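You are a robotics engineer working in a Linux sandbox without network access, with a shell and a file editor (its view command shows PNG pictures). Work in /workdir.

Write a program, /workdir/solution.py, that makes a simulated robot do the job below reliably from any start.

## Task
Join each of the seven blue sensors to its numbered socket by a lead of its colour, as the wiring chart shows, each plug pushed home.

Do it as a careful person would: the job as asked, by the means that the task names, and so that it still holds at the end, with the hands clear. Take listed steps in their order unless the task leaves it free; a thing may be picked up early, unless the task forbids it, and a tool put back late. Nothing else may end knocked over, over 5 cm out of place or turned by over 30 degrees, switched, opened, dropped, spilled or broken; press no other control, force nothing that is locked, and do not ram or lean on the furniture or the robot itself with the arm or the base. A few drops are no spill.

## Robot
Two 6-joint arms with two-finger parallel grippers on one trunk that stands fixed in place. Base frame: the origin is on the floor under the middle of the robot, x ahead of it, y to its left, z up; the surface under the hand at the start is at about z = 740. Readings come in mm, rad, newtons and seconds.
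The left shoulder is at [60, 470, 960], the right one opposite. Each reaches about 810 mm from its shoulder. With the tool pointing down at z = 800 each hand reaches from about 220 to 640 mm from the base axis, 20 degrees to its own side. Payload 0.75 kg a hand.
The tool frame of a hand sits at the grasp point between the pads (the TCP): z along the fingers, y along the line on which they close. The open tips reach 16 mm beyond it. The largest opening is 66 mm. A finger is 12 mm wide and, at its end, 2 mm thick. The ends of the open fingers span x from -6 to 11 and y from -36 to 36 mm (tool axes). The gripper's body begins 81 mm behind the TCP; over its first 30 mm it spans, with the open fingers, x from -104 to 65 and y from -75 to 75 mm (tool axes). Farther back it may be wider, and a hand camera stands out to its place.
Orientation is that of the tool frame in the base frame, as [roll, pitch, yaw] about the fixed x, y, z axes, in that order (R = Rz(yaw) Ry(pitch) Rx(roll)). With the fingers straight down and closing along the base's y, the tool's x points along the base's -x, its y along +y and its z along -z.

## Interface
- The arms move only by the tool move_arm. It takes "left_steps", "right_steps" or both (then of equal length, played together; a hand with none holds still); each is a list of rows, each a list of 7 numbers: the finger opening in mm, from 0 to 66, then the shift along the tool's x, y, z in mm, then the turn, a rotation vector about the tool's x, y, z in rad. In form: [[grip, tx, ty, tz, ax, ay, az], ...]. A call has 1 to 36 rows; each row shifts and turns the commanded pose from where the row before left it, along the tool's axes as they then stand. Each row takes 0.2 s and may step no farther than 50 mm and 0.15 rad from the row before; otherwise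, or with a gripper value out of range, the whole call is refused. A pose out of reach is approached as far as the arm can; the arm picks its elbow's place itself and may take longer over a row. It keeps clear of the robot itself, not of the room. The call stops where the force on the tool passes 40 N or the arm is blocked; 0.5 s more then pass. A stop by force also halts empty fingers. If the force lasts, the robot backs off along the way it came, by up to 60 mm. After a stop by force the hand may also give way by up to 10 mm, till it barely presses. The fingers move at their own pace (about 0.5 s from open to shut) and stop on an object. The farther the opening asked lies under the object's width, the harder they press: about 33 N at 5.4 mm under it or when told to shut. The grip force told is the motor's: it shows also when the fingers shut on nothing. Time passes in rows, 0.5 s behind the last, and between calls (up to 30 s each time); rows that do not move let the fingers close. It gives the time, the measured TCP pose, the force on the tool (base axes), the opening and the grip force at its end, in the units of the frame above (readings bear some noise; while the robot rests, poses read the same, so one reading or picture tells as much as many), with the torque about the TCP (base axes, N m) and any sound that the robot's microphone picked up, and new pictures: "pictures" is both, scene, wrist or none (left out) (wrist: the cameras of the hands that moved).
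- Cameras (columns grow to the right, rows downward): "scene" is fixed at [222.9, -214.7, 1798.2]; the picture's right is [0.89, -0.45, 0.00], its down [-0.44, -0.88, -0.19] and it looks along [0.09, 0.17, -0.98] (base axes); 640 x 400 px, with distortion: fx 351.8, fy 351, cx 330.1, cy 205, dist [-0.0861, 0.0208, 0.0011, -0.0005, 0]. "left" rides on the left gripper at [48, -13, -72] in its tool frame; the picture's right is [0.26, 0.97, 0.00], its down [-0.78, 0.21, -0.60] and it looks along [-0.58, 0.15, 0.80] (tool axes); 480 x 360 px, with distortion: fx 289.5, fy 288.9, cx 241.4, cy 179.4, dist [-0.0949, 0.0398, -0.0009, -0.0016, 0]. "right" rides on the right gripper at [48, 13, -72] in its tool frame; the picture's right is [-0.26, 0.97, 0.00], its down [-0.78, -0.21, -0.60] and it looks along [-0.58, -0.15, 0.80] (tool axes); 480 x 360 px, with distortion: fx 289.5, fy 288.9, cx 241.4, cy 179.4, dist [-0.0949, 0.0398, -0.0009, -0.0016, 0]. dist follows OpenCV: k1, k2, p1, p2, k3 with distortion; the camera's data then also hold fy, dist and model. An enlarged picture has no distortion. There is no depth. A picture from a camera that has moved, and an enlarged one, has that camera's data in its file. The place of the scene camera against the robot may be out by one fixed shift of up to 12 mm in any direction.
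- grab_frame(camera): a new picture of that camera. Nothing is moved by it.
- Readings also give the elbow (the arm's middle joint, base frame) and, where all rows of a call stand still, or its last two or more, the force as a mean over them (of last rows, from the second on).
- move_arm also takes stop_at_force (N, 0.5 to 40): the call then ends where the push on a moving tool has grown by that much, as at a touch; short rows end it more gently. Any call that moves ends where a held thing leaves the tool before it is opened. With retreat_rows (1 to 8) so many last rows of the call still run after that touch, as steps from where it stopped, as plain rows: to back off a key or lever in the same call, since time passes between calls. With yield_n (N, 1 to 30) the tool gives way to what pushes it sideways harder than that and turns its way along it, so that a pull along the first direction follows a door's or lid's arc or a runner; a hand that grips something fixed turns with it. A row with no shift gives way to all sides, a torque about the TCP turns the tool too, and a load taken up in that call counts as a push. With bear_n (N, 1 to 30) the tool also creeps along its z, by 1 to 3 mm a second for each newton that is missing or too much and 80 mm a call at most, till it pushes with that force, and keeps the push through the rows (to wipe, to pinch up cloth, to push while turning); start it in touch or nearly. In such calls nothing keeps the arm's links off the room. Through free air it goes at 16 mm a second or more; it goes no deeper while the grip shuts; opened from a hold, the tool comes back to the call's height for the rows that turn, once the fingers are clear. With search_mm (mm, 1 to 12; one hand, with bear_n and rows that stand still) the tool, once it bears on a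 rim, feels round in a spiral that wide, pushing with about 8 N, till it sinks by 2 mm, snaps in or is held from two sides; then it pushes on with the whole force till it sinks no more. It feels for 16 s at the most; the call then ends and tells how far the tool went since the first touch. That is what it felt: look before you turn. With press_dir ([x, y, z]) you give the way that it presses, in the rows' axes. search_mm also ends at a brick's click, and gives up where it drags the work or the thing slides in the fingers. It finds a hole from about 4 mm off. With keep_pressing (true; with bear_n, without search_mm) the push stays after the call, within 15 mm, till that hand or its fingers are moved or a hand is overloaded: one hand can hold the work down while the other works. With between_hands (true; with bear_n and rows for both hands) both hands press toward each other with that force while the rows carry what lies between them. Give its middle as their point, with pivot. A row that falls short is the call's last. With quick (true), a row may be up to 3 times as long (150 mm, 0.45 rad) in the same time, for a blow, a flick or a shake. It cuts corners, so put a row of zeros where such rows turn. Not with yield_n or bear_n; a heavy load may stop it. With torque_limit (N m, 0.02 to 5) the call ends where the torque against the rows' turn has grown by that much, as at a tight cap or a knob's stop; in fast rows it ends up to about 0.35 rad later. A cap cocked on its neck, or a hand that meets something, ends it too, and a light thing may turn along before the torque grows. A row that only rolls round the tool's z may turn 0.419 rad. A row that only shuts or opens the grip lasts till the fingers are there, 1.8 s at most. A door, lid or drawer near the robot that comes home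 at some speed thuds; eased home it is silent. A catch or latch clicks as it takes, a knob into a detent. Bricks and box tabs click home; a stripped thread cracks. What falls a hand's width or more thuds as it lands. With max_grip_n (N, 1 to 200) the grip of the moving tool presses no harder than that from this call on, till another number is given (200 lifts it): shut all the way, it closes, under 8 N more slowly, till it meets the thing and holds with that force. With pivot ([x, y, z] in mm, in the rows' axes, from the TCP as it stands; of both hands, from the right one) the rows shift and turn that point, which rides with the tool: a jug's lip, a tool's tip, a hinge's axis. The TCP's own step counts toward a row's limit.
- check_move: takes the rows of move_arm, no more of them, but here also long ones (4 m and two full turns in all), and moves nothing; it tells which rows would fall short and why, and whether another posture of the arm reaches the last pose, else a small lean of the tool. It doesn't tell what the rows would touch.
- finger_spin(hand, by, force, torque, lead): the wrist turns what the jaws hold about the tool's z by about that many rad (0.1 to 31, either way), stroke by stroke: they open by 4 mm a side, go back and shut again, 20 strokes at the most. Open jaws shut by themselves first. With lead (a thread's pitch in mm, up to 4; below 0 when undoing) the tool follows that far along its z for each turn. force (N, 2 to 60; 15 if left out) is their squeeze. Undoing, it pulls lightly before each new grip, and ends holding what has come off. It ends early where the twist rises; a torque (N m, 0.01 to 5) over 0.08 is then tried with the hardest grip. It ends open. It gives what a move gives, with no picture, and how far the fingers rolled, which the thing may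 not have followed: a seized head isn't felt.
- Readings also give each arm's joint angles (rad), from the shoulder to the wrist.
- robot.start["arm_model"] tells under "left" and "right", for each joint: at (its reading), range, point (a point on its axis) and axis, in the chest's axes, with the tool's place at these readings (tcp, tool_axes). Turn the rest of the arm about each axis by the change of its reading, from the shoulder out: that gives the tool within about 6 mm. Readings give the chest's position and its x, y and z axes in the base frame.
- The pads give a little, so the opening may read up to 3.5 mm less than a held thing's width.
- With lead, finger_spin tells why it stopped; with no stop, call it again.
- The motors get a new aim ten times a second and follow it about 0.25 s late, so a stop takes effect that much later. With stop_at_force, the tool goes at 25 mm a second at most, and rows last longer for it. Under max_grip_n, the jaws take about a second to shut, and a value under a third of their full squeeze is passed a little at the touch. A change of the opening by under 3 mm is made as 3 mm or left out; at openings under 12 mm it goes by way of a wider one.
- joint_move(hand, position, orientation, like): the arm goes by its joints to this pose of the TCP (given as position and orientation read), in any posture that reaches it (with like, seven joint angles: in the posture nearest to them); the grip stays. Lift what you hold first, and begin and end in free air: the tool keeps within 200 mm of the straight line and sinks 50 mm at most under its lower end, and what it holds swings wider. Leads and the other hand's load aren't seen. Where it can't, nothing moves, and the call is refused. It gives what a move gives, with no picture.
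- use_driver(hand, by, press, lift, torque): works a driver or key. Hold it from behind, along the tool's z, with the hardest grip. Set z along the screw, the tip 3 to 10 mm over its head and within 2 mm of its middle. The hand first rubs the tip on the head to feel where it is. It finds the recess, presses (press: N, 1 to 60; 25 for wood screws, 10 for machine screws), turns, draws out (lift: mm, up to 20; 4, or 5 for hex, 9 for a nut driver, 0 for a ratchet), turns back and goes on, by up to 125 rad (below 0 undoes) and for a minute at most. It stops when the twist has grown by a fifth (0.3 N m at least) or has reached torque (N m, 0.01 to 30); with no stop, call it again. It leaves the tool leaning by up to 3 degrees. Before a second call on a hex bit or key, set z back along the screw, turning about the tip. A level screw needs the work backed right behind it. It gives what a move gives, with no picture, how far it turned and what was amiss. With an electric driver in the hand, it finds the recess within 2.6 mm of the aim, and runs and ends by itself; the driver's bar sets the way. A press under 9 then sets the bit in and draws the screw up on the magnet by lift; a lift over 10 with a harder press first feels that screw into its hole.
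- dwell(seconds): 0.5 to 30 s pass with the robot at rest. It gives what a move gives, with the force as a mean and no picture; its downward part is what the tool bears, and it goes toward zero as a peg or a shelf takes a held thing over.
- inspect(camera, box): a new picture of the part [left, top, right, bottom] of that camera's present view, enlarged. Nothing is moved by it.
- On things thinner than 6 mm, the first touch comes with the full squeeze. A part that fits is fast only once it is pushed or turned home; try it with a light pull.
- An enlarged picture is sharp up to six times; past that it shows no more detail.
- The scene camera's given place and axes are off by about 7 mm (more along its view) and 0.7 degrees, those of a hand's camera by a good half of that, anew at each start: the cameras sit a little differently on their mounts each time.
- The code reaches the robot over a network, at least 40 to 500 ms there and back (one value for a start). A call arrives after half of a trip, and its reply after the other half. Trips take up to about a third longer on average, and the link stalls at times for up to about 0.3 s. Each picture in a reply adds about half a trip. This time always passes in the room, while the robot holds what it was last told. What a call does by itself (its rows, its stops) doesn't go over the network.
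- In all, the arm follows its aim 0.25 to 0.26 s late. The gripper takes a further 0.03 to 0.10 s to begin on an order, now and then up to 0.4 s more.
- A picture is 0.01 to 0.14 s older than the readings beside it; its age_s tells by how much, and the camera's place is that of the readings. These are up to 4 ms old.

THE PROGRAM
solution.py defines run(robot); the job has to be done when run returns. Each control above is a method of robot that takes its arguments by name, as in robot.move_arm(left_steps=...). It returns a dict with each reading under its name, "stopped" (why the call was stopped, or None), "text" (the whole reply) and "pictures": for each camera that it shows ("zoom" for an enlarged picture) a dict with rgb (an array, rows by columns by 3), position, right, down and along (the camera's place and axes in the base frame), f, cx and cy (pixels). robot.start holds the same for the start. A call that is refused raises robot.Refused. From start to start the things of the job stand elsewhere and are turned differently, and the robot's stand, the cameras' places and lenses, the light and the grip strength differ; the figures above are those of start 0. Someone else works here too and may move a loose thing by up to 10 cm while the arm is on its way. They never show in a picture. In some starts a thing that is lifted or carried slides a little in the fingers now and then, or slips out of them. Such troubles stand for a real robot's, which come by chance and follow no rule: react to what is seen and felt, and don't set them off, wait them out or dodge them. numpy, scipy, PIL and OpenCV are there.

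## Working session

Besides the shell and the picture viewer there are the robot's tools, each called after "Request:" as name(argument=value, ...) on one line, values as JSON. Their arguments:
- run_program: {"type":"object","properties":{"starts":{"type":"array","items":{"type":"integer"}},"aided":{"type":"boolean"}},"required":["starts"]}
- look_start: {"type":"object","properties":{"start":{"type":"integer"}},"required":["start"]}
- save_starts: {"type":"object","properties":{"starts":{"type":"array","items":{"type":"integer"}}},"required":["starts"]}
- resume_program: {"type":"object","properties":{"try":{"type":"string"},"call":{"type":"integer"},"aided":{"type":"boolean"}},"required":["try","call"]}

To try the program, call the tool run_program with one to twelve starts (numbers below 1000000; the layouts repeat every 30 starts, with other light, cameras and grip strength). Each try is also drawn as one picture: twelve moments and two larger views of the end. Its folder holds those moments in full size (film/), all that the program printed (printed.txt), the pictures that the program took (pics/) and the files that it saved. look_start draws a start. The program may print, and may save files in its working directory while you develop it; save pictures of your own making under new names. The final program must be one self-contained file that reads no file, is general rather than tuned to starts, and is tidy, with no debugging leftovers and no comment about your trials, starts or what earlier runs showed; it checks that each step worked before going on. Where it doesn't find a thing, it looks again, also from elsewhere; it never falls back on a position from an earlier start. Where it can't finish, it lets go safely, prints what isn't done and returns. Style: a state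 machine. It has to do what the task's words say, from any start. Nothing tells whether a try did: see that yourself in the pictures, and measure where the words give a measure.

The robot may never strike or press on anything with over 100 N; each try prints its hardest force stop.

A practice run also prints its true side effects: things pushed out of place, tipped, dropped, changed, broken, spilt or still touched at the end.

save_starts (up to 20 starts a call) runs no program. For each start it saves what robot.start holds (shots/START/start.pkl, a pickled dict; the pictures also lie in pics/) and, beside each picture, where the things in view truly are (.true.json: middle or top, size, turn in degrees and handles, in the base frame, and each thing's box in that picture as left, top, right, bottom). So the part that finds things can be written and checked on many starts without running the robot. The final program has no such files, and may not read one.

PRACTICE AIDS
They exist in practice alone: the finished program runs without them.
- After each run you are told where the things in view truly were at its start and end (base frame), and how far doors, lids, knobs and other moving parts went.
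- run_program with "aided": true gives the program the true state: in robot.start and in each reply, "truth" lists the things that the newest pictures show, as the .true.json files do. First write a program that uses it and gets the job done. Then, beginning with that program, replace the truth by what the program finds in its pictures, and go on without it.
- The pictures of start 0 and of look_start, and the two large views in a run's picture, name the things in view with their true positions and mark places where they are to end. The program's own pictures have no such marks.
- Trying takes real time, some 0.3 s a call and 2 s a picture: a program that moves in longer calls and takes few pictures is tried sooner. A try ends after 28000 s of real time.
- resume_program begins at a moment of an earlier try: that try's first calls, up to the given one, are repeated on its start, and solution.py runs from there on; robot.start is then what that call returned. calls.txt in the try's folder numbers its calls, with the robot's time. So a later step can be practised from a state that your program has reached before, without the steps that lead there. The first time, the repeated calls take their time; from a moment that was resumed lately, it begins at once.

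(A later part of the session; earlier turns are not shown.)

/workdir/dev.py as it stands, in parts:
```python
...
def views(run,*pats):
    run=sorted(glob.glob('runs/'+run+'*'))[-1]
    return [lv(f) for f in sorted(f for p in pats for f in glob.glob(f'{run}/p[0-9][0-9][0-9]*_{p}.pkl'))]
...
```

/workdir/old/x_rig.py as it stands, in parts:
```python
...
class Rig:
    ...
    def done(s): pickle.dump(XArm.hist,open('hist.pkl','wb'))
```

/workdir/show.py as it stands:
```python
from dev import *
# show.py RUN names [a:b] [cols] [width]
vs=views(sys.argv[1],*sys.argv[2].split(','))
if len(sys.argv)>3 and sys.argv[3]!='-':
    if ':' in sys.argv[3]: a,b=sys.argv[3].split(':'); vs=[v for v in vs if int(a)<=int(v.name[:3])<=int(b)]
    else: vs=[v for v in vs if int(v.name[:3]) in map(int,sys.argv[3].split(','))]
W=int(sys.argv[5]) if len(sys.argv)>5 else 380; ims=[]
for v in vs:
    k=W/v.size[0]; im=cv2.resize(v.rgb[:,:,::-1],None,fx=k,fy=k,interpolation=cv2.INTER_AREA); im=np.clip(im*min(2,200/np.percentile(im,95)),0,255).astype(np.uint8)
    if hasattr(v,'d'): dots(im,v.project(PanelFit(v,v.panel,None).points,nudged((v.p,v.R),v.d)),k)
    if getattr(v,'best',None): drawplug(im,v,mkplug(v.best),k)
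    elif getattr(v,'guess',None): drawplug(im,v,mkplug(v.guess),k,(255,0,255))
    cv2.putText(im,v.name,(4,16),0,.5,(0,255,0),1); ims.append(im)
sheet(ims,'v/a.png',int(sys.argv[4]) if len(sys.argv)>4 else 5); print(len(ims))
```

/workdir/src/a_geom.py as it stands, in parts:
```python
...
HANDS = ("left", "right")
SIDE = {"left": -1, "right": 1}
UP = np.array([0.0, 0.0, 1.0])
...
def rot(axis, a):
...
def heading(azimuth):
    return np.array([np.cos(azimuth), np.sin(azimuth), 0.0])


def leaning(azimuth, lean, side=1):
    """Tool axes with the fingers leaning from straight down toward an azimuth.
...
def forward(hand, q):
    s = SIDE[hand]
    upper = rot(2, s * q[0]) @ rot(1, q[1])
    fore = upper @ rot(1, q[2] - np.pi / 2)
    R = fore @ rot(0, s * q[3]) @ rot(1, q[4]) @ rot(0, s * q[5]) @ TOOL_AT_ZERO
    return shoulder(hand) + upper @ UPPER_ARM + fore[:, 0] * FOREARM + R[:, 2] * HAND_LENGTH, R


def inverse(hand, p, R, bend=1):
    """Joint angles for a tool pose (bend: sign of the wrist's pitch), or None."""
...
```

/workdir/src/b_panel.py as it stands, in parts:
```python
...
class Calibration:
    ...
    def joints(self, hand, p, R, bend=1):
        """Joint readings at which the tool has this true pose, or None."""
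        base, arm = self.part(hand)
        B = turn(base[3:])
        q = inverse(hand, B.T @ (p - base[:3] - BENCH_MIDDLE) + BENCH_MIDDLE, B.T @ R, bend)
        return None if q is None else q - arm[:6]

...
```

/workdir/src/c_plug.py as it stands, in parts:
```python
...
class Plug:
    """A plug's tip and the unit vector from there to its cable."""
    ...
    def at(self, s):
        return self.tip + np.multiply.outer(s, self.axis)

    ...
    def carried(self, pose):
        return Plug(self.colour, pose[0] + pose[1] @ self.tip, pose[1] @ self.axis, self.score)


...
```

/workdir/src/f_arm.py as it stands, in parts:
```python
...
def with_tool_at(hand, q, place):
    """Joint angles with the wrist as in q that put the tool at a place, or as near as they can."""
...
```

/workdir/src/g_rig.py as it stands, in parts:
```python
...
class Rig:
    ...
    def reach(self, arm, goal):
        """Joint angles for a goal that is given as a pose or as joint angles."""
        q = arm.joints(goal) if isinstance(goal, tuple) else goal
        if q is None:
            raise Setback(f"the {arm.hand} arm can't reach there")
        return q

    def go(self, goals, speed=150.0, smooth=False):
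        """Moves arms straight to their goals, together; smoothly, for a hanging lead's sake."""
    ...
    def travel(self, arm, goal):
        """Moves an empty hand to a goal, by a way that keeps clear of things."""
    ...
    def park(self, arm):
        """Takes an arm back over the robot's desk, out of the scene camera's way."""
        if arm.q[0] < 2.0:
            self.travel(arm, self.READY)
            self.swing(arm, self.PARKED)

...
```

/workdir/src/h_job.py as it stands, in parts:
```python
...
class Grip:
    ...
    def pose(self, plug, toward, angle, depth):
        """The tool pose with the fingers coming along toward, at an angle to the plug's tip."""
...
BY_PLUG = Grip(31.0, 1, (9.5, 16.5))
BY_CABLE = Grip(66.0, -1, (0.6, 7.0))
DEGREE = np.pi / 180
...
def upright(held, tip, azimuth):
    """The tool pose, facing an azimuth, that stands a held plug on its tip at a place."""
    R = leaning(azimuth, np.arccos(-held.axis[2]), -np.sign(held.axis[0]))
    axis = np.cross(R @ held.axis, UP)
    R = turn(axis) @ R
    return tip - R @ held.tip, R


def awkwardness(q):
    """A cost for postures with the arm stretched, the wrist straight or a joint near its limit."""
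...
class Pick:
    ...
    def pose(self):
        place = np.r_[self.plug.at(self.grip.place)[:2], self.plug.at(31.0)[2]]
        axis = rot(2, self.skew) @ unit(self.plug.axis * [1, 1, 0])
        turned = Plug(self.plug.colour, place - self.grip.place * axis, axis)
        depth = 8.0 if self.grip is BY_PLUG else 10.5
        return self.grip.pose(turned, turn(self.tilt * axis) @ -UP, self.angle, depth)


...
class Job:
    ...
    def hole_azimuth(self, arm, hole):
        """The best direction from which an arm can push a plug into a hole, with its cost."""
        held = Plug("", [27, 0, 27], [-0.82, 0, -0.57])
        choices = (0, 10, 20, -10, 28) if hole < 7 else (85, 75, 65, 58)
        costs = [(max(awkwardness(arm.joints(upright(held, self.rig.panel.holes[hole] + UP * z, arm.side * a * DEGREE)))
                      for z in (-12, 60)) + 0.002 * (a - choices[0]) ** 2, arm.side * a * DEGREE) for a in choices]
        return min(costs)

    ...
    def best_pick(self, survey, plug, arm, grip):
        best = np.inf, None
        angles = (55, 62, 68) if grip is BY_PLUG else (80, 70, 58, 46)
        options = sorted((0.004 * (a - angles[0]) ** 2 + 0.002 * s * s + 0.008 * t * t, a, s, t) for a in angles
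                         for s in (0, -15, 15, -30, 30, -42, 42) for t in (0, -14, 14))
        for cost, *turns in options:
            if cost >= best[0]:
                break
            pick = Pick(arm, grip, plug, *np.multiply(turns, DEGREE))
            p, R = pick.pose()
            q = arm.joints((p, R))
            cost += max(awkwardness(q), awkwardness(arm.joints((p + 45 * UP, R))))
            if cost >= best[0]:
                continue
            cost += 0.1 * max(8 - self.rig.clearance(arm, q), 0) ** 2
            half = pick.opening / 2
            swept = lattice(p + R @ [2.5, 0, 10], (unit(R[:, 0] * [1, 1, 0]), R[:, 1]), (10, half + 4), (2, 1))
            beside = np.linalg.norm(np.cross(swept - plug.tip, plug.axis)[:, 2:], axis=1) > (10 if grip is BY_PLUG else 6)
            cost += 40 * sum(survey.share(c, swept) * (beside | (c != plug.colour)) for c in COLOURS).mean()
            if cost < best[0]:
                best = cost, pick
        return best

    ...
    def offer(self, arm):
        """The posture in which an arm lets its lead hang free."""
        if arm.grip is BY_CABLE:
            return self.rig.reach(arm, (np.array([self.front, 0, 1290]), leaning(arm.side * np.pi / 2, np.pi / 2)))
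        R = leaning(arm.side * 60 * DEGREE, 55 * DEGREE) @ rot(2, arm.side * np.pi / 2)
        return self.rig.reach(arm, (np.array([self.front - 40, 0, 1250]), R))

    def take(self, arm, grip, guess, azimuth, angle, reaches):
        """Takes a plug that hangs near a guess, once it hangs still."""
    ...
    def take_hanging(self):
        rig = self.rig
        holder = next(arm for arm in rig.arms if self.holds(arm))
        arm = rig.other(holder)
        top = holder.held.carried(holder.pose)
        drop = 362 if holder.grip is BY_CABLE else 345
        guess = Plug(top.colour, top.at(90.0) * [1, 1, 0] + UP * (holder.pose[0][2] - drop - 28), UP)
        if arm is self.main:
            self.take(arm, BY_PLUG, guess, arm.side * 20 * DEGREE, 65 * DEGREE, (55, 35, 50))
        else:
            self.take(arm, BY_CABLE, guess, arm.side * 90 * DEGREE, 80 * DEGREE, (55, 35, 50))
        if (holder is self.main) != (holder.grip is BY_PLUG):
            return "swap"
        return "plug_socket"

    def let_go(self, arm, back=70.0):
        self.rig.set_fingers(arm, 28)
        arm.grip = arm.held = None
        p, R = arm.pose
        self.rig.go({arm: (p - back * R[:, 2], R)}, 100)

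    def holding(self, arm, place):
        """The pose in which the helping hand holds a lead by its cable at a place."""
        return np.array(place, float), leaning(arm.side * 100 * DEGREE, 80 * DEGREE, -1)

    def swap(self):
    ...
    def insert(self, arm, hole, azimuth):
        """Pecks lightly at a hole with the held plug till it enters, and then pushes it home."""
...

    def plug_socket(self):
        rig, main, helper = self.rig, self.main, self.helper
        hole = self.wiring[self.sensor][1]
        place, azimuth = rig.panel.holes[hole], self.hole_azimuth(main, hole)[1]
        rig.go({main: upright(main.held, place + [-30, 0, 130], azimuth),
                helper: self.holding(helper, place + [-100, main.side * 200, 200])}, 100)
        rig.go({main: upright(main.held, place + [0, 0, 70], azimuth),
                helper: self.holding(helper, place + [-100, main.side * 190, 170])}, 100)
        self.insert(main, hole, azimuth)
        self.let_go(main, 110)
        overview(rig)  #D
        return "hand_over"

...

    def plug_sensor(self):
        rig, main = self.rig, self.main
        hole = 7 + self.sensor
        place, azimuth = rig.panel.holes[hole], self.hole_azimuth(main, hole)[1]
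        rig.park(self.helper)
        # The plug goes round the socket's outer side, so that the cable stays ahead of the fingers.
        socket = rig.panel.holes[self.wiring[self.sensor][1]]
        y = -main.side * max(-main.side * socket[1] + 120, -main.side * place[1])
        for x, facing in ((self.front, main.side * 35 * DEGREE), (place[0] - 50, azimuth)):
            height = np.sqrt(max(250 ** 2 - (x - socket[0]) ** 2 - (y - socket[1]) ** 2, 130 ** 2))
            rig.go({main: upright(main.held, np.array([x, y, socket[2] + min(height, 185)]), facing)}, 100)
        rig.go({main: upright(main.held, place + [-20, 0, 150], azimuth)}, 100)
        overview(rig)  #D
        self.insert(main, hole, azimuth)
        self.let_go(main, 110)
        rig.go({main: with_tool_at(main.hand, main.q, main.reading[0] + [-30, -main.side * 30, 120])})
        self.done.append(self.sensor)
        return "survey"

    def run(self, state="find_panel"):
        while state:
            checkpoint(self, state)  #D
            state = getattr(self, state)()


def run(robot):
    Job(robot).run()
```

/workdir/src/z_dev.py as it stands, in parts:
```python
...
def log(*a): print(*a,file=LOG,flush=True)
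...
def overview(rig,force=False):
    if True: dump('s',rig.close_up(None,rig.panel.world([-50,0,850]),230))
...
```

Request:
run_program(starts=[15,31,47,3])

```text
start 15: the program ran to its end; ended at 604 s after 330 calls; force stops 1, the hardest at 40 N; side effects: io orange lead4 is still touched; picture: runs/036_start15/film.png
truly, at the start (base frame, mm): yellow sensor lead middle [339.0, 270.0, 743.0]; yellow plug middle [345.0, 155.0, 747.0], turned 12.0 degrees; yellow plug middle [384.0, 164.0, 747.0], turned -166.0 degrees; yellow sensor lead middle [367.0, -383.0, 743.0]; yellow plug middle [344.0, -269.0, 747.0], turned -180.0 degrees; yellow plug middle [384.0, -268.0, 747.0], turned 2.0 degrees; orange sensor lead middle [417.0, 251.0, 745.0]; orange plug middle [416.0, 137.0, 749.0], turned 53.0 degrees; orange plug middle [458.0, 149.0, 747.0], turned -153.0 degrees; black sensor lead middle [505.0, -500.0, 743.0]; black plug middle [481.0, -386.0, 747.0], turned -179.0 degrees; black plug middle [521.0, -385.0, 747.0], turned 3.0 degrees; orange sensor lead middle [533.0, 251.0, 743.0]; orange plug middle [512.0, 139.0, 747.0], turned -2.0 degrees; orange plug middle [550.0, 135.0, 747.0], turned -177.0 degrees; black sensor lead middle [678.0, 227.0, 743.0]
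truly, at the end (base frame, mm): yellow sensor lead middle [551.0, -4.0, 849.0]; yellow plug middle [470.0, 32.0, 797.0], turned -65.0 degrees; yellow plug middle [585.0, -13.0, 811.0], turned -87.0 degrees; yellow sensor lead middle [367.0, -383.0, 743.0]; yellow plug middle [344.0, -269.0, 747.0], turned -180.0 degrees; yellow plug middle [384.0, -268.0, 747.0], turned 2.0 degrees; orange sensor lead middle [414.0, 251.0, 745.0]; orange plug middle [416.0, 137.0, 749.0], turned 76.0 degrees; orange plug middle [444.0, 144.0, 747.0], turned -161.0 degrees; black sensor lead middle [505.0, -500.0, 743.0]; orange sensor lead middle [537.0, -158.0, 888.0]; orange plug middle [585.0, -58.0, 811.0], turned 133.0 degrees; orange plug middle [471.0, -145.0, 797.0], turned -135.0 degrees; black sensor lead middle [678.0, 227.0, 743.0]; black plug middle [622.0, 126.0, 747.0], turned -20.0 degrees; black plug middle [659.0, 113.0, 747.0], turned 162.0 degrees
EXC Setback('the arm was stopped (stopped in row 5 (right hand): the force on the tool passed its limit at 40 N (the readings are from after the stop); the commanded pose is now the measured one)')
done [0, 1] t602#330 548

start 31: the program ran to its end; ended at 513 s after 309 calls; force stops 1, the hardest at 40 N; side effects: io orange lead2 is still touched; picture: runs/036_start31/film.png
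truly, at the start (base frame, mm): yellow sensor lead middle [326.0, 270.0, 743.0]; yellow plug middle [331.0, 154.0, 747.0], turned 11.0 degrees; yellow plug middle [370.0, 163.0, 747.0], turned -167.0 degrees; yellow sensor lead middle [425.0, -481.0, 743.0]; yellow plug middle [383.0, -372.0, 747.0], turned -170.0 degrees; yellow plug middle [422.0, -365.0, 747.0], turned 12.0 degrees; orange sensor lead middle [449.0, 247.0, 743.0]; orange plug middle [422.0, 131.0, 747.0], turned -152.0 degrees; orange plug middle [461.0, 136.0, 747.0], turned 174.0 degrees; black sensor lead middle [513.0, -461.0, 743.0]; black plug middle [465.0, -355.0, 747.0], turned -166.0 degrees; black plug middle [504.0, -345.0, 747.0], turned 15.0 degrees; orange sensor lead middle [564.0, 286.0, 745.0]; orange plug middle [538.0, 171.0, 747.0], turned 163.0 degrees; orange plug middle [561.0, 181.0, 749.0], turned 143.0 degrees; black sensor lead middle [640.0, 269.0, 743.0]
truly, at the end (base frame, mm): yellow sensor lead middle [555.0, 10.0, 839.0]; yellow plug middle [470.0, 33.0, 797.0], turned -119.0 degrees; yellow plug middle [585.0, -12.0, 811.0], turned -152.0 degrees; yellow sensor lead middle [527.0, 29.0, 825.0]; yellow plug middle [585.0, 31.0, 811.0], turned -132.0 degrees; yellow plug middle [470.0, -56.0, 797.0], turned 120.0 degrees; orange sensor lead middle [535.0, -158.0, 887.0]; orange plug middle [585.0, -58.0, 811.0], turned 131.0 degrees; orange plug middle [471.0, -145.0, 798.0], turned -106.0 degrees; black sensor lead middle [513.0, -461.0, 743.0]; black plug middle [465.0, -355.0, 747.0], turned -166.0 degrees; black plug middle [504.0, -345.0, 747.0], turned 15.0 degrees; orange sensor lead middle [564.0, 286.0, 745.0]; orange plug middle [538.0, 171.0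, 747.0], turned 163.0 degrees; orange plug middle [561.0, 181.0, 749.0], turned 143.0 degrees; black sensor lead middle [640.0, 269.0, 743.0]
EXC Setback('the arm was stopped (stopped in row 5 (right hand): the force on the tool passed its limit at 40 N (the readings are from after the stop); the commanded pose is now the measured one)')
done [0, 1] t512#309 479

start 47: the program ran to its end; ended at 605 s after 337 calls; force stops 1, the hardest at 40 N; side effects: io orange lead4 is still touched; picture: runs/036_start47/film.png
truly, at the start (base frame, mm): yellow sensor lead middle [334.0, 270.0, 743.0]; yellow plug middle [315.0, 156.0, 747.0], turned 0.0 degrees; yellow plug middle [355.0, 156.0, 747.0], turned -179.0 degrees; yellow sensor lead middle [439.0, -352.0, 750.0]; yellow plug middle [362.0, -266.0, 747.0], turned -150.0 degrees; yellow plug middle [396.0, -246.0, 747.0], turned 30.0 degrees; orange sensor lead middle [430.0, 271.0, 745.0]; orange plug middle [398.0, 163.0, 749.0], turned 38.0 degrees; orange plug middle [439.0, 161.0, 747.0], turned -170.0 degrees; black sensor lead middle [403.0, -442.0, 743.0]; black plug middle [427.0, -329.0, 747.0], turned 148.0 degrees; black plug middle [464.0, -343.0, 747.0], turned -21.0 degrees; orange sensor lead middle [525.0, 251.0, 743.0]; orange plug middle [505.0, 137.0, 747.0], turned 0.0 degrees; orange plug middle [545.0, 136.0, 747.0], turned -178.0 degrees; black sensor lead middle [591.0, 254.0, 743.0]
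truly, at the end (base frame, mm): yellow sensor lead middle [560.0, 14.0, 848.0]; yellow plug middle [470.0, 32.0, 797.0], turned -67.0 degrees; yellow plug middle [585.0, -13.0, 811.0], turned -87.0 degrees; yellow sensor lead middle [439.0, -352.0, 750.0]; yellow plug middle [362.0, -266.0, 747.0], turned -150.0 degrees; yellow plug middle [396.0, -246.0, 747.0], turned 30.0 degrees; orange sensor lead middle [430.0, 271.0, 745.0]; orange plug middle [398.0, 163.0, 749.0], turned 30.0 degrees; orange plug middle [439.0, 161.0, 747.0], turned -171.0 degrees; black sensor lead middle [403.0, -442.0, 743.0]; black plug middle [427.0, -329.0, 747.0], turned 148.0 degrees; black plug middle [464.0, -343.0, 747.0], turned -21.0 degrees; orange sensor lead middle [535.0, -159.0, 886.0]; orange plug middle [585.0, -58.0, 811.0], turned 126.0 degrees; orange plug middle [471.0, -145.0, 798.0], turned -101.0 degrees; black sensor lead middle [591.0, 254.0, 743.0]
EXC Setback('the arm was stopped (stopped in row 5 (right hand): the force on the tool passed its limit at 40 N (the readings are from after the stop); the commanded pose is now the measured one)')
done [0, 1] t604#337 563

start 3: the program ran to its end; ended at 657 s after 355 calls; force stops 1, the hardest at 40 N; side effects: io orange lead4 is still touched; picture: runs/036_start3/film.png
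truly, at the start (base frame, mm): yellow sensor lead middle [251.0, 197.0, 742.0]; yellow plug middle [286.0, 87.0, 747.0], turned 28.0 degrees; yellow plug middle [321.0, 106.0, 747.0], turned 28.0 degrees; yellow sensor lead middle [244.0, -327.0, 741.0]; yellow plug middle [289.0, -220.0, 747.0], turned -34.0 degrees; yellow plug middle [322.0, -242.0, 747.0], turned -34.0 degrees; orange sensor lead middle [370.0, 271.0, 743.0]; orange plug middle [376.0, 155.0, 747.0], turned 12.0 degrees; orange plug middle [415.0, 164.0, 747.0], turned -166.0 degrees; black sensor lead middle [447.0, -485.0, 743.0]; black plug middle [423.0, -371.0, 747.0], turned -179.0 degrees; black plug middle [463.0, -370.0, 747.0], turned 3.0 degrees; orange sensor lead middle [481.0, 235.0, 743.0]; orange plug middle [463.0, 122.0, 747.0], turned -1.0 degrees; orange plug middle [500.0, 121.0, 747.0], turned -176.0 degrees; black sensor lead middle [564.0, 298.0, 743.0]
truly, at the end (base frame, mm): yellow sensor lead middle [503.0, 7.0, 836.0]; yellow plug middle [420.0, 32.0, 797.0], turned -101.0 degrees; yellow plug middle [535.0, -13.0, 811.0], turned -124.0 degrees; yellow sensor lead middle [244.0, -327.0, 741.0]; yellow plug middle [289.0, -220.0, 747.0], turned -34.0 degrees; yellow plug middle [322.0, -242.0, 747.0], turned -34.0 degrees; orange sensor lead middle [371.0, 270.0, 743.0]; orange plug middle [376.0, 155.0, 747.0], turned 12.0 degrees; orange plug middle [418.0, 164.0, 747.0], turned -166.0 degrees; black sensor lead middle [447.0, -485.0, 743.0]; orange sensor lead middle [483.0, -159.0, 889.0]; orange plug middle [535.0, -59.0, 811.0], turned 130.0 degrees; orange plug middle [421.0, -146.0, 798.0], turned -103.0 degrees; black sensor lead middle [564.0, 298.0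, 743.0]; black plug middle [533.0, 190.0, 747.0], turned -5.0 degrees; black plug middle [553.0, 183.0, 747.0], turned 167.0 degrees
EXC Setback('the arm was stopped (stopped in row 5 (right hand): the force on the tool passed its limit at 40 N (the readings are from after the stop); the commanded pose is now the measured one)')
done [0, 1] t656#355 599
```

```bash
cd /workdir; for s in 15 31 47 3; do echo "### $s"; ./lg 036_start$s/ '1,$' 150 | grep  '^CHOSE\|^SEATED\|Setback\|Error\|TEXT\|== swap' ; ./lg 036_start$s/ | grep -c peck; done
```

```text
### 15
0
### 31
0
### 47
0
### 3
0cat: 'runs/036_start15/*/log.txt': No such file or directory
cat: 'runs/036_start15/*/log.txt': No such file or directory
cat: 'runs/036_start31/*/log.txt': No such file or directory
cat: 'runs/036_start31/*/log.txt': No such file or directory
cat: 'runs/036_start47/*/log.txt': No such file or directory
cat: 'runs/036_start47/*/log.txt': No such file or directory
cat: 'runs/036_start3/*/log.txt': No such file or directory
cat: 'runs/036_start3/*/log.txt': No such file or directory
```

```bash
cd /workdir; cat > sm <<'EOF'
#!/usr/bin/env python3
# sm RUN: one line per lead
import sys,glob,re
for d in sorted(glob.glob(f'runs/{sys.argv[1]}*')):
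    print('##',d[5:],end=''); n=0
    for l in open(d+'/log.txt'):
        w=l.split()
        if not w: continue
        if w[0]=='CHOSE': print(f'\n s{w[1]} {w[2][0]} c{w[3]} {w[4][0]}{w[5][:2]}',end=' ')
        elif w[0]=='==' : t=w[2]; print('swap' if w[1]=='swap' else '',end=''); st=w[1]
        elif w[0]=='peck': n+=1
        elif w[0]=='SEATED': print(f'[{n}p {t}]',end=' '); n=0
        elif w[0]=='SETBACK': print(f'\n   !{st} {t} '+' '.join(w[1:])[:110],end=' ')
        elif w[0]=='NOTE': print('{'+' '.join(w[1:])[:90]+'}',end=' ')
        elif 'Setback:' in w[0] or 'Error' in w[0]: print(f'\n   EXC {st} {t} {n}p',' '.join(w)[:130],end='')
    print()
EOF
chmod +x sm; ./sm 036; ls runs/036_start31/ | grep '_s.pkl'; python3 show.py 036_start31 s - 4 480
```

```text
## 036_start15
 s0 l c0.5 r66 [1p t146#74] [2p t200#110] 
 s1 r c0.0 l66 [1p t323#171] [1p t376#206] 
 s2 r c0.0 l66 [1p t498#267] [1p t555#305] 
   EXC plug_sensor t555#305 0p <run_path>.Setback: the arm was stopped (stopped in row 5 (right hand): the force on the tool passed its limit at 40 N (the readin
## 036_start3
 s0 l c0.0 r66 [1p t144#71] [9p t199#107] 
 s1 r c0.3 l66 [1p t374#200] [1p t424#233] 
 s2 r c0.0 l66 [1p t558#295] [1p t608#329] 
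   EXC plug_sensor t608#329 0p <run_path>.Setback: the arm was stopped (stopped in row 5 (right hand): the force on the tool passed its limit at 40 N (the readin
## 036_start31
 s0 l c0.6 r66 [1p t120#64] [1p t168#102] 
 s1 r c0.0 l66 [1p t272#159] [2p t317#193] 
 s2 r c0.0 l66 [1p t424#249] [1p t470#284] 
   EXC plug_sensor t470#284 0p <run_path>.Setback: the arm was stopped (stopped in row 5 (right hand): the force on the tool passed its limit at 40 N (the readin
## 036_start47
 s0 l c0.7 r66 [1p t132#66] [4p t186#103] 
 s1 r c0.1 l66 [1p t311#166] [1p t363#202] 
 s2 r c0.0 l66 [1p t477#259] [7p t527#292] 
   EXC plug_sensor t527#292 0p <run_path>.Setback: the arm was stopped (stopped in row 5 (right hand): the force on the tool passed its limit at 40 N (the readin
p010_s.pkl
p011_s.pkl
p017_s.pkl
p029_s.pkl
p030_s.pkl
p036_s.pkl
p050_s.pkl
p051_s.pkl
p057_s.pkl
p063_s.pkl
10
```

View /workdir/v/a.png

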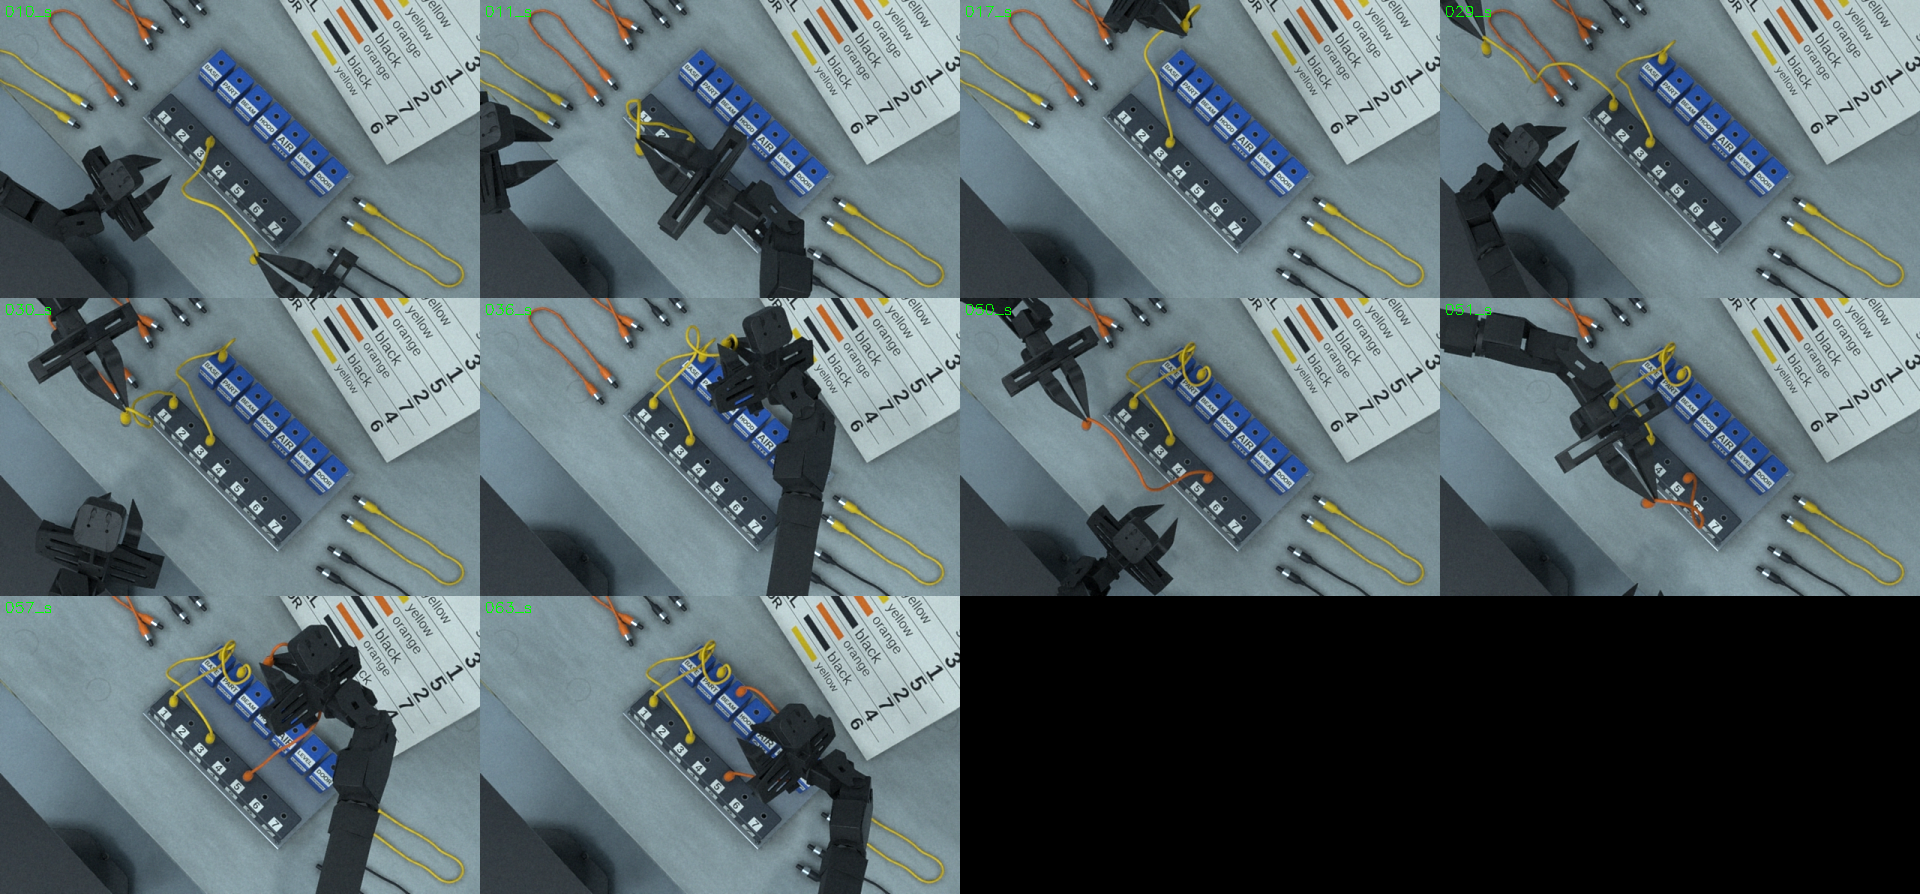

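```bash
cd /workdir; cat > t13.py <<'EOF'
import numpy as np
for f in 'a_geom f_arm'.split(): exec(open(f'src/{f}.py').read())
np.set_printoptions(precision=2,suppress=True,linewidth=200); D=np.pi/180
for hand in HANDS:
    s=SIDE[hand]
    q0=inverse(hand,np.array([300,0,1290.]),leaning(s*90*D,90*D))
    for az in (100,90,75,60):
      for p in ([400,0,980.],[450,s*180,980],[300,-s*150,980]):
        q1=inverse(hand,np.array(p),leaning(s*az*D,80*D,-1))
        if q1 is None: print(hand,az,p,None); continue
        # BY_CABLE: cable leaves along +x of the tool
        print(hand,az,p,q1,'cable mid',forward(hand,(q0+q1)/2)[1][:,0])
    print(' offer',q0)
    R=leaning(s*60*D,55*D)@rot(2,s*np.pi/2); print(' plug offer cable dir',R@[-.82,0,-.57],inverse(hand,np.array([300,0,1250.]),R))
    break
EOF
python3 t13.py
```

```text
left 100 [400, 0, 980.0] [0.64 0.58 1.57 1.68 1.09 1.01] cable mid [-1.    0.1  -0.02]
left 100 [450, -180, 980] None
left 100 [300, 150, 980] [0.43 0.17 2.28 1.66 1.27 0.7 ] cable mid [-0.99  0.11 -0.03]
left 90 [400, 0, 980.0] [0.68 0.5  1.72 1.86 0.93 0.89] cable mid [-1.    0.02 -0.  ]
left 90 [450, -180, 980] [0.86 1.15 0.47 1.36 0.72 1.7 ] cable mid [-1. -0.  0.]
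left 90 [300, 150, 980] [0.47 0.09 2.4  1.85 1.15 0.63] cable mid [-1.    0.05 -0.01]
left 75 [400, 0, 980.0] [0.77 0.41 1.87 2.26 0.72 0.63] cable mid [-1.   -0.08  0.02]
left 75 [450, -180, 980] [0.94 0.96 0.85 1.69 0.37 1.37] cable mid [-0.99 -0.13  0.02]
left 75 [300, 150, 980] [ 0.6  -0.01  2.54  2.25  0.96  0.47] cable mid [-1.   -0.04  0.03]
left 60 [400, 0, 980.0] [0.89 0.37 1.95 2.86 0.59 0.21] cable mid [-0.99 -0.16  0.05]
left 60 [450, -180, 980] [1.02 0.91 0.95 2.93 0.11 0.2 ] cable mid [-0.96 -0.29  0.01]
left 60 [300, 150, 980] [ 0.81 -0.07  2.62  2.82  0.82  0.18] cable mid [-0.99 -0.11  0.08]
 offer [ 0.84  0.01  1.46  1.46  0.73 -1.42]
 plug offer cable dir [0.48 0.81 0.33] [ 1.12  0.09  1.11 -0.07  0.99  1.65]
```

```bash
cd /workdir; cat > t13.py <<'EOF'
import numpy as np
for f in 'a_geom f_arm'.split(): exec(open(f'src/{f}.py').read())
np.set_printoptions(precision=2,suppress=True,linewidth=200); D=np.pi/180
hand='left'; s=-1
for x in (200,250,330):
  for az,lean,z in ((90,90,1240),(80,90,1240),(80,100,1240),(70,100,1240),(70,110,1240)):
    for roll in (60,80):
        R=leaning(s*az*D,lean*D,-1)@rot(2,s*roll*D)
        print(x,az,lean,roll,inverse(hand,np.array([x,0,z]),R),R[:,0])
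for x in (280,420):
    R=leaning(s*60*D,55*D)@rot(2,-s*np.pi/2); print(' plug offer cable dir',R@[-.82,0,-.57],inverse(hand,np.array([x,0,1250.]),R))
EOF
python3 t13.py
```

```text
200 90 90 60 [ 1.09 -0.18  1.84  1.74  0.49  2.43] [0.87 0.   0.5 ]
200 90 90 80 [ 1.09 -0.18  1.84  1.74  0.49  2.78] [0.98 0.   0.17]
200 80 90 60 [ 1.2  -0.22  1.87  1.99  0.21  2.19] [0.85 0.15 0.5 ]
200 80 90 80 [ 1.2  -0.22  1.87  1.99  0.21  2.54] [0.97 0.17 0.17]
200 80 100 60 [ 1.2  -0.19  1.96  2.67  0.42  1.52] [0.84 0.24 0.49]
200 80 100 80 [ 1.2  -0.19  1.96  2.67  0.42  1.87] [0.96 0.2  0.17]
200 70 100 60 [ 1.32 -0.2   1.97 -2.88  0.39  0.79] [0.78 0.38 0.49]
200 70 100 80 [ 1.32 -0.2   1.97 -2.88  0.39  1.14] [0.92 0.37 0.17]
200 70 110 60 [ 1.32 -0.14  2.03 -3.    0.67  0.9 ] [0.76 0.46 0.47]
200 70 110 80 [ 1.32 -0.14  2.03 -3.    0.67  1.25] [0.91 0.39 0.16]
250 90 90 60 [ 0.96 -0.09  1.75  1.69  0.62  2.48] [0.87 0.   0.5 ]
250 90 90 80 [ 0.96 -0.09  1.75  1.69  0.62  2.83] [0.98 0.   0.17]
250 80 90 60 [ 1.05 -0.15  1.8   1.81  0.35  2.37] [0.85 0.15 0.5 ]
250 80 90 80 [ 1.05 -0.15  1.8   1.81  0.35  2.72] [0.97 0.17 0.17]
250 80 100 60 [ 1.06 -0.12  1.89  2.4   0.5   1.79] [0.84 0.24 0.49]
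250 80 100 80 [ 1.06 -0.12  1.89  2.4   0.5   2.14] [0.96 0.2  0.17]
250 70 100 60 [ 1.16 -0.14  1.92  2.99  0.38  1.2 ] [0.78 0.38 0.49]
250 70 100 80 [ 1.16 -0.14  1.92  2.99  0.38  1.55] [0.92 0.37 0.17]
250 70 110 60 [ 1.17 -0.09  1.97  3.06  0.66  1.13] [0.76 0.46 0.47]
250 70 110 80 [ 1.17 -0.09  1.97  3.06  0.66  1.48] [0.91 0.39 0.16]
330 90 90 60 [0.79 0.08 1.54 1.62 0.79 2.55] [0.87 0.   0.5 ]
330 90 90 80 [0.79 0.08 1.54 1.62 0.79 2.9 ] [0.98 0.   0.17]
330 80 90 60 [0.86 0.   1.63 1.68 0.54 2.49] [0.85 0.15 0.5 ]
330 80 90 80 [0.86 0.   1.63 1.68 0.54 2.84] [0.97 0.17 0.17]
330 80 100 60 [0.86 0.03 1.72 2.14 0.64 2.05] [0.84 0.24 0.49]
330 80 100 80 [0.86 0.03 1.72 2.14 0.64 2.4 ] [0.96 0.2  0.17]
330 70 100 60 [ 0.95 -0.02  1.77  2.5   0.45  1.69] [0.78 0.38 0.49]
330 70 100 80 [ 0.95 -0.02  1.77  2.5   0.45  2.04] [0.92 0.37 0.17]
330 70 110 60 [0.96 0.04 1.82 2.75 0.69 1.45] [0.76 0.46 0.47]
330 70 110 80 [0.96 0.04 1.82 2.75 0.69 1.8 ] [0.91 0.39 0.16]
 plug offer cable dir [-0.94 -0.01  0.33] [ 1.17  0.06  1.15 -0.12  0.99 -1.43]
 plug offer cable dir [-0.94 -0.01  0.33] [ 0.87  0.4   0.65  0.16  1.15 -1.74]
```

```bash
cd /workdir; python3 - <<'EOF'
s=open('src/h_job.py').read()
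s=s.replace('''            return self.rig.reach(arm, (np.array([self.front, 0, 1290]), leaning(arm.side * np.pi / 2, np.pi / 2)))
        R = leaning(arm.side * 60 * DEGREE, 55 * DEGREE) @ rot(2, arm.side * np.pi / 2)
        return self.rig.reach(arm, (np.array([self.front - 40, 0, 1250]), R))
''','''            x, R = -45, leaning(arm.side * 90 * DEGREE, 95 * DEGREE, -1) @ rot(2, arm.side * 70 * DEGREE)
        else:
            x, R = 30, leaning(arm.side * 60 * DEGREE, 55 * DEGREE) @ rot(2, -arm.side * 90 * DEGREE)
        return self.rig.reach(arm, (np.array([self.front + x, 0, 1270]), R))
''')
s=s.replace('''"""The posture in which an arm lets its lead hang free."""''','''"""The posture in which an arm lets its lead hang free. The cable leaves the fingers the way
        that it will later run, which keeps the lead from getting twisted."""''')
s=s.replace('''        drop = 362 if holder.grip is BY_CABLE else 345
        guess = Plug(top.colour, top.at(90.0) * [1, 1, 0] + UP * (holder.pose[0][2] - drop - 28), UP)
        if arm is self.main:
            self.take(arm, BY_PLUG, guess, arm.side * 20 * DEGREE, 65 * DEGREE, (55, 35, 50))''','''        guess = Plug(top.colour, top.at(holder.grip.place + 50) * [1, 1, 0] + UP * (holder.pose[0][2] - 370), UP)
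        if arm is self.main:
            self.take(arm, BY_PLUG, guess, arm.side * 35 * DEGREE, 57 * DEGREE, (55, 35, 50))''')
s=s.replace('''            return "swap"
        return "plug_socket"''','''            return "swap"
        return "plug_sensor"''')
s=s.replace('''        return np.array(place, float), leaning(arm.side * 100 * DEGREE, 80 * DEGREE, -1)
''','''        poses = [(np.array(place, float), leaning(arm.side * a * DEGREE, 80 * DEGREE, -1)) for a in (90, 80, 70)]
        return min(poses, key=lambda pose: awkwardness(arm.joints(pose)))
''')
s=s.replace("angles = (55, 62, 68) if grip is BY_PLUG","angles = (55,) if grip is BY_PLUG")
a=s.index('    def plug_socket(self'); b=s.index('    def run(self')
s=s[:a]+'''    def plug_sensor(self):
        """The helping hand keeps the cable ahead of the other one's fingers."""
        rig, main, helper = self.rig, self.main, self.helper
        hole = 7 + self.sensor
        place, azimuth = rig.panel.holes[hole], self.hole_azimuth(main, hole)[1]
        for ours, theirs, facing in (([-190, -40, 170], [-210, 120, 330], main.side * 60 * DEGREE),
                                     ([-15, -15, 160], [-140, 150, 230], azimuth), ([0, 0, 80], [-140, 150, 180], azimuth)):
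            ours, theirs = place + np.multiply([ours, theirs], [1, main.side, 1])
            rig.go({main: upright(main.held, ours, facing), helper: self.holding(helper, theirs)}, 100)
        overview(rig)  #D
        self.insert(main, hole, azimuth)
        self.let_go(main, 110)
        rig.go({main: with_tool_at(main.hand, main.q, main.reading[0] + [-30, -main.side * 50, 100])}, 100)
        overview(rig)  #D
        return "hand_over"

    def hand_over(self):
        rig, main, helper = self.rig, self.main, self.helper
        top = rig.panel.holes[7 + self.sensor] + 44 * UP
        y = -main.side * np.clip(-main.side * top[1], -60, 150)
        place = np.array([top[0] - 200, y, top[2] + np.sqrt(max(265 ** 2 - 200 ** 2 - (y - top[1]) ** 2, 130 ** 2))])
        R = leaning(main.side * 20 * DEGREE, 55 * DEGREE)
        rig.travel(main, (place - 35 * UP - 130 * heading(main.side * 35 * DEGREE), R))
        rig.go({helper: self.holding(helper, place)}, 100)
        overview(rig)  #D
        self.take(main, BY_PLUG, helper.held.carried(helper.pose), main.side * 20 * DEGREE, 58 * DEGREE, (14, 12, 15))
        self.let_go(helper, 120)
        return "plug_socket"

    def plug_socket(self):
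        rig, main = self.rig, self.main
        hole = self.wiring[self.sensor][1]
        place, azimuth = rig.panel.holes[hole], self.hole_azimuth(main, hole)[1]
        rig.park(self.helper)
        rig.go({main: upright(main.held, place + [-40, 0, 140], azimuth)}, 100)
        overview(rig)  #D
        self.insert(main, hole, azimuth)
        self.let_go(main, 110)
        rig.go({main: with_tool_at(main.hand, main.q, main.reading[0] + [-20, 0, 100])}, 100)
        overview(rig)  #D
        self.done.append(self.sensor)
        return "survey"

'''+s[b:]
open('src/h_job.py','w').write(s)
EOF
./mk 0
```

```text
1475 solution.py
```

Request:
run_program(starts=[15,31,34,37])

```text
start 15: the program ran to its end; ended at 741 s after 398 calls; force stops 0; side effects: io black lead3 b is still touched; io black lead3 is still touched; io orange lead4 is still touched; picture: runs/037_start15/film.png
truly, at the start (base frame, mm): yellow sensor lead middle [339.0, 270.0, 743.0]; yellow plug middle [345.0, 155.0, 747.0], turned 12.0 degrees; yellow plug middle [384.0, 164.0, 747.0], turned -166.0 degrees; yellow sensor lead middle [367.0, -383.0, 743.0]; yellow plug middle [344.0, -269.0, 747.0], turned -180.0 degrees; yellow plug middle [384.0, -268.0, 747.0], turned 2.0 degrees; orange sensor lead middle [417.0, 251.0, 745.0]; orange plug middle [416.0, 137.0, 749.0], turned 53.0 degrees; orange plug middle [458.0, 149.0, 747.0], turned -153.0 degrees; black sensor lead middle [505.0, -500.0, 743.0]; black plug middle [481.0, -386.0, 747.0], turned -179.0 degrees; black plug middle [521.0, -385.0, 747.0], turned 3.0 degrees; orange sensor lead middle [533.0, 251.0, 743.0]; orange plug middle [512.0, 139.0, 747.0], turned -2.0 degrees; orange plug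 middle [550.0, 135.0, 747.0], turned -177.0 degrees; black sensor lead middle [678.0, 227.0, 743.0]
truly, at the end (base frame, mm): yellow sensor lead middle [523.0, -5.0, 912.0]; yellow plug middle [585.0, -12.0, 811.0], turned -61.0 degrees; yellow plug middle [469.0, 32.0, 797.0], turned -99.0 degrees; yellow sensor lead middle [367.0, -383.0, 743.0]; yellow plug middle [344.0, -269.0, 747.0], turned -180.0 degrees; yellow plug middle [384.0, -268.0, 747.0], turned 2.0 degrees; orange sensor lead middle [418.0, 250.0, 745.0]; orange plug middle [417.0, 137.0, 749.0], turned 52.0 degrees; orange plug middle [458.0, 147.0, 747.0], turned -153.0 degrees; black sensor lead middle [499.0, -51.0, 973.0]; black plug middle [440.0, 41.0, 932.0], turned -143.0 degrees; black plug middle [583.0, -109.0, 844.0], turned 89.0 degrees; orange sensor lead middle [555.0, -113.0, 858.0]; orange plug middle [470.0, -144.0, 797.0], turned 80.0 degrees; orange plug middle [585.0, -55.0, 811.0], turned 135.0 degrees; black sensor lead middle [678.0, 227.0, 743.0]
EXC Setback("the plug isn't seen in the hand")
done [0, 1, 2] t738#398 664

start 31: the program ran to its end; ended at 870 s after 545 calls; force stops 0; side effects: io orange lead4 is still touched; picture: runs/037_start31/film.png
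truly, at the start (base frame, mm): yellow sensor lead middle [326.0, 270.0, 743.0]; yellow plug middle [331.0, 154.0, 747.0], turned 11.0 degrees; yellow plug middle [370.0, 163.0, 747.0], turned -167.0 degrees; yellow sensor lead middle [425.0, -481.0, 743.0]; yellow plug middle [383.0, -372.0, 747.0], turned -170.0 degrees; yellow plug middle [422.0, -365.0, 747.0], turned 12.0 degrees; orange sensor lead middle [449.0, 247.0, 743.0]; orange plug middle [422.0, 131.0, 747.0], turned -152.0 degrees; orange plug middle [461.0, 136.0, 747.0], turned 174.0 degrees; black sensor lead middle [513.0, -461.0, 743.0]; black plug middle [465.0, -355.0, 747.0], turned -166.0 degrees; black plug middle [504.0, -345.0, 747.0], turned 15.0 degrees; orange sensor lead middle [564.0, 286.0, 745.0]; orange plug middle [538.0, 171.0, 747.0], turned 163.0 degrees; orange plug middle [561.0, 181.0, 749.0], turned 143.0 degrees; black sensor lead middle [640.0, 269.0, 743.0]
truly, at the end (base frame, mm): yellow sensor lead middle [521.0, -22.0, 901.0]; yellow plug middle [585.0, -12.0, 811.0], turned -61.0 degrees; yellow plug middle [469.0, 32.0, 797.0], turned -100.0 degrees; yellow sensor lead middle [559.0, -47.0, 851.0]; yellow plug middle [470.0, -56.0, 797.0], turned -90.0 degrees; yellow plug middle [585.0, 31.0, 811.0], turned -124.0 degrees; orange sensor lead middle [562.0, -153.0, 872.0]; orange plug middle [585.0, -57.0, 812.0], turned -46.0 degrees; orange plug middle [471.0, -145.0, 798.0], turned -101.0 degrees; black sensor lead middle [549.0, -14.0, 891.0]; black plug middle [585.0, -100.0, 811.0], turned 88.0 degrees; black plug middle [470.0, -11.0, 797.0], turned 79.0 degrees; orange sensor lead middle [381.0, -14.0, 1283.0]; orange plug middle [269.0, -32.0,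 1261.0], turned 157.0 degrees; orange plug middle [285.0, -43.0, 1255.0], turned -134.0 degrees; black sensor lead middle [640.0, 269.0, 743.0]
EXC Setback("the hanging plug can't be followed")
done [0, 1, 2, 3] t869#545 869

start 34: the program ran to its end; ended at 1410 s after 762 calls; force stops 0; side effects: io yellow lead1 b is still touched; io yellow lead0 is still touched; io yellow lead1 is still touched; io orange lead2 is still touched; picture: runs/037_start34/film.png
truly, at the start (base frame, mm): yellow sensor lead middle [332.0, 199.0, 745.0]; yellow plug middle [311.0, 88.0, 747.0], turned -3.0 degrees; yellow plug middle [351.0, 86.0, 747.0], turned 177.0 degrees; yellow sensor lead middle [243.0, -283.0, 741.0]; yellow plug middle [282.0, -173.0, 747.0], turned -30.0 degrees; yellow plug middle [316.0, -194.0, 747.0], turned -31.0 degrees; orange sensor lead middle [300.0, 277.0, 743.0]; orange plug middle [313.0, 162.0, 747.0], turned 12.0 degrees; orange plug middle [352.0, 173.0, 747.0], turned 15.0 degrees; black sensor lead middle [387.0, -450.0, 743.0]; black plug middle [361.0, -337.0, 747.0], turned -178.0 degrees; black plug middle [401.0, -335.0, 747.0], turned 4.0 degrees; orange sensor lead middle [460.0, 327.0, 743.0]; orange plug middle [449.0, 212.0, 747.0], turned 4.0 degrees; orange plug middle [489.0, 215.0, 747.0], turned -175.0 degrees; black sensor lead middle [561.0, 323.0, 743.0]
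truly, at the end (base frame, mm): yellow sensor lead middle [462.0, 28.0, 907.0]; yellow plug middle [421.0, -7.0, 797.0], turned 118.0 degrees; yellow sensor lead middle [458.0, -120.0, 962.0]; yellow plug middle [392.0, -34.0, 927.0], turned -140.0 degrees; yellow plug middle [529.0, -175.0, 822.0], turned 107.0 degrees; orange sensor lead middle [511.0, -180.0, 831.0]; orange plug middle [535.0, -94.0, 811.0], turned -50.0 degrees; orange plug middle [420.0, -183.0, 797.0], turned -104.0 degrees; black sensor lead middle [523.0, 33.0, 843.0]; black plug middle [535.0, -50.0, 811.0], turned 69.0 degrees; black plug middle [420.0, 38.0, 797.0], turned 70.0 degrees; orange sensor lead middle [514.0, -83.0, 842.0]; orange plug middle [420.0, -94.0, 797.0], turned 78.0 degrees; orange plug middle [535.0, -6.0, 811.0], turned 135.0 degrees; black sensor lead middle [492.0, -70.0, 902.0]; black plug middle [535.0, -137.0, 811.0], turned -23.0 degrees
EXC Setback("the plug isn't seen in the hand")
done [1, 2, 3, 0, 4, 5] t1407#762 1407

start 37: the program ran to its end; ended at 499 s after 240 calls; force stops 0; side effects: io yellow lead1 a is still touched; io yellow lead1 is still touched; io yellow lead6 is still touched; picture: runs/037_start37/film.png
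truly, at the start (base frame, mm): yellow sensor lead middle [312.0, 289.0, 745.0]; yellow plug middle [273.0, 178.0, 747.0], turned 167.0 degrees; yellow plug middle [312.0, 174.0, 748.0], turned 161.0 degrees; yellow sensor lead middle [413.0, -432.0, 744.0]; yellow plug middle [340.0, -342.0, 747.0], turned -150.0 degrees; yellow plug middle [371.0, -324.0, 747.0], turned -151.0 degrees; orange sensor lead middle [304.0, 201.0, 743.0]; orange plug middle [308.0, 85.0, 747.0], turned 10.0 degrees; orange plug middle [348.0, 94.0, 747.0], turned -167.0 degrees; black sensor lead middle [453.0, -437.0, 744.0]; black plug middle [437.0, -322.0, 748.0], turned -164.0 degrees; black plug middle [477.0, -324.0, 747.0], turned 178.0 degrees; orange sensor lead middle [526.0, 272.0, 744.0]; orange plug middle [451.0, 184.0, 747.0], turned 150.0 degrees; orange plug middle [485.0, 164.0, 747.0], turned 150.0 degrees; black sensor lead middle [553.0, 266.0, 747.0]
truly, at the end (base frame, mm): yellow sensor lead middle [312.0, 289.0, 745.0]; yellow sensor lead middle [490.0, 82.0, 950.0]; yellow plug middle [538.0, -16.0, 822.0], turned 71.0 degrees; yellow plug middle [392.0, 133.0, 927.0], turned 65.0 degrees; orange sensor lead middle [304.0, 201.0, 743.0]; orange plug middle [308.0, 85.0, 747.0], turned 10.0 degrees; orange plug middle [348.0, 94.0, 747.0], turned -167.0 degrees; black sensor lead middle [332.0, -307.0, 743.0]; black plug middle [443.0, -280.0, 747.0], turned -86.0 degrees; black plug middle [451.0, -317.0, 747.0], turned -86.0 degrees; orange sensor lead middle [526.0, 272.0, 744.0]; orange plug middle [451.0, 184.0, 747.0], turned 150.0 degrees; black sensor lead middle [553.0, 266.0, 747.0]; yellow sensor lead middle [509.0, -25.0, 848.0]; yellow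 plug middle [420.0, -56.0, 797.0], turned -77.0 degrees; yellow plug middle [535.0, 32.0, 811.0], turned -133.0 degrees
EXC Setback("the plug doesn't go home")
done [0] t496#240 467
```

```bash
cd /workdir; ./sm 037
```

```text
## 037_start15
 s0 l c0.5 r66 [1p t152#71] [2p t221#112] 
 s1 r c0.0 l66 [1p t343#179] [1p t410#219] 
 s2 r c0.0 l66 [1p t535#284] [1p t603#324] 
 s3 r c0.0 r31 
   EXC plug_sensor t718#384 0p <run_path>.Setback: the plug isn't seen in the hand
## 037_start31
 s0 l c0.6 r66 [1p t138#70] [1p t197#109] 
 s1 r c0.0 l66 [12p t303#170] [1p t425#259] 
 s2 r c0.0 l66 [3p t538#322] [1p t604#366] 
 s3 r c0.0 r31 [1p t701#422] [1p t756#463] 
 s4 r c0.9 l66 
   EXC take_hanging t843#512 0p <run_path>.Setback: the hanging plug can't be followed
## 037_start34
 s1 l c0.0 r66 [1p t155#72] [1p t225#113] 
 s2 r c0.0 l66 [1p t342#172] [1p t408#212] 
 s3 r c0.0 r31 [17p t519#267] [1p t704#385] 
 s0 l c0.2 l31 [2p t819#439] [1p t884#478] 
 s4 r c0.0 l66 [2p t1000#535] [1p t1079#583] 
 s5 r c0.0 l66 [1p t1199#645] [1p t1270#686] 
 s6 r c2.0 r31 
   EXC plug_sensor t1389#748 0p <run_path>.Setback: the plug isn't seen in the hand
## 037_start37
 s0 l c0.0 r66 [2p t161#66] [1p t242#109] 
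 s1 r c2.1 r31 
   EXC plug_sensor t359#162 20p <run_path>.Setback: the plug doesn't go home
```

```bash
cd /workdir; python3 - <<'EOF'
from dev import *
vs=views('037_start34','s'); print([v.name[:3] for v in vs])
EOF
python3 show.py 037_start34 s 55:400 6 320
```

```text
['009', '012', '013', '019', '022', '031', '035', '036', '042', '045', '053', '069', '070', '076', '079', '087', '090', '091', '097', '100', '109', '113', '114', '120', '123', '131', '134', '135', '141', '144', '152', '157']
21
```

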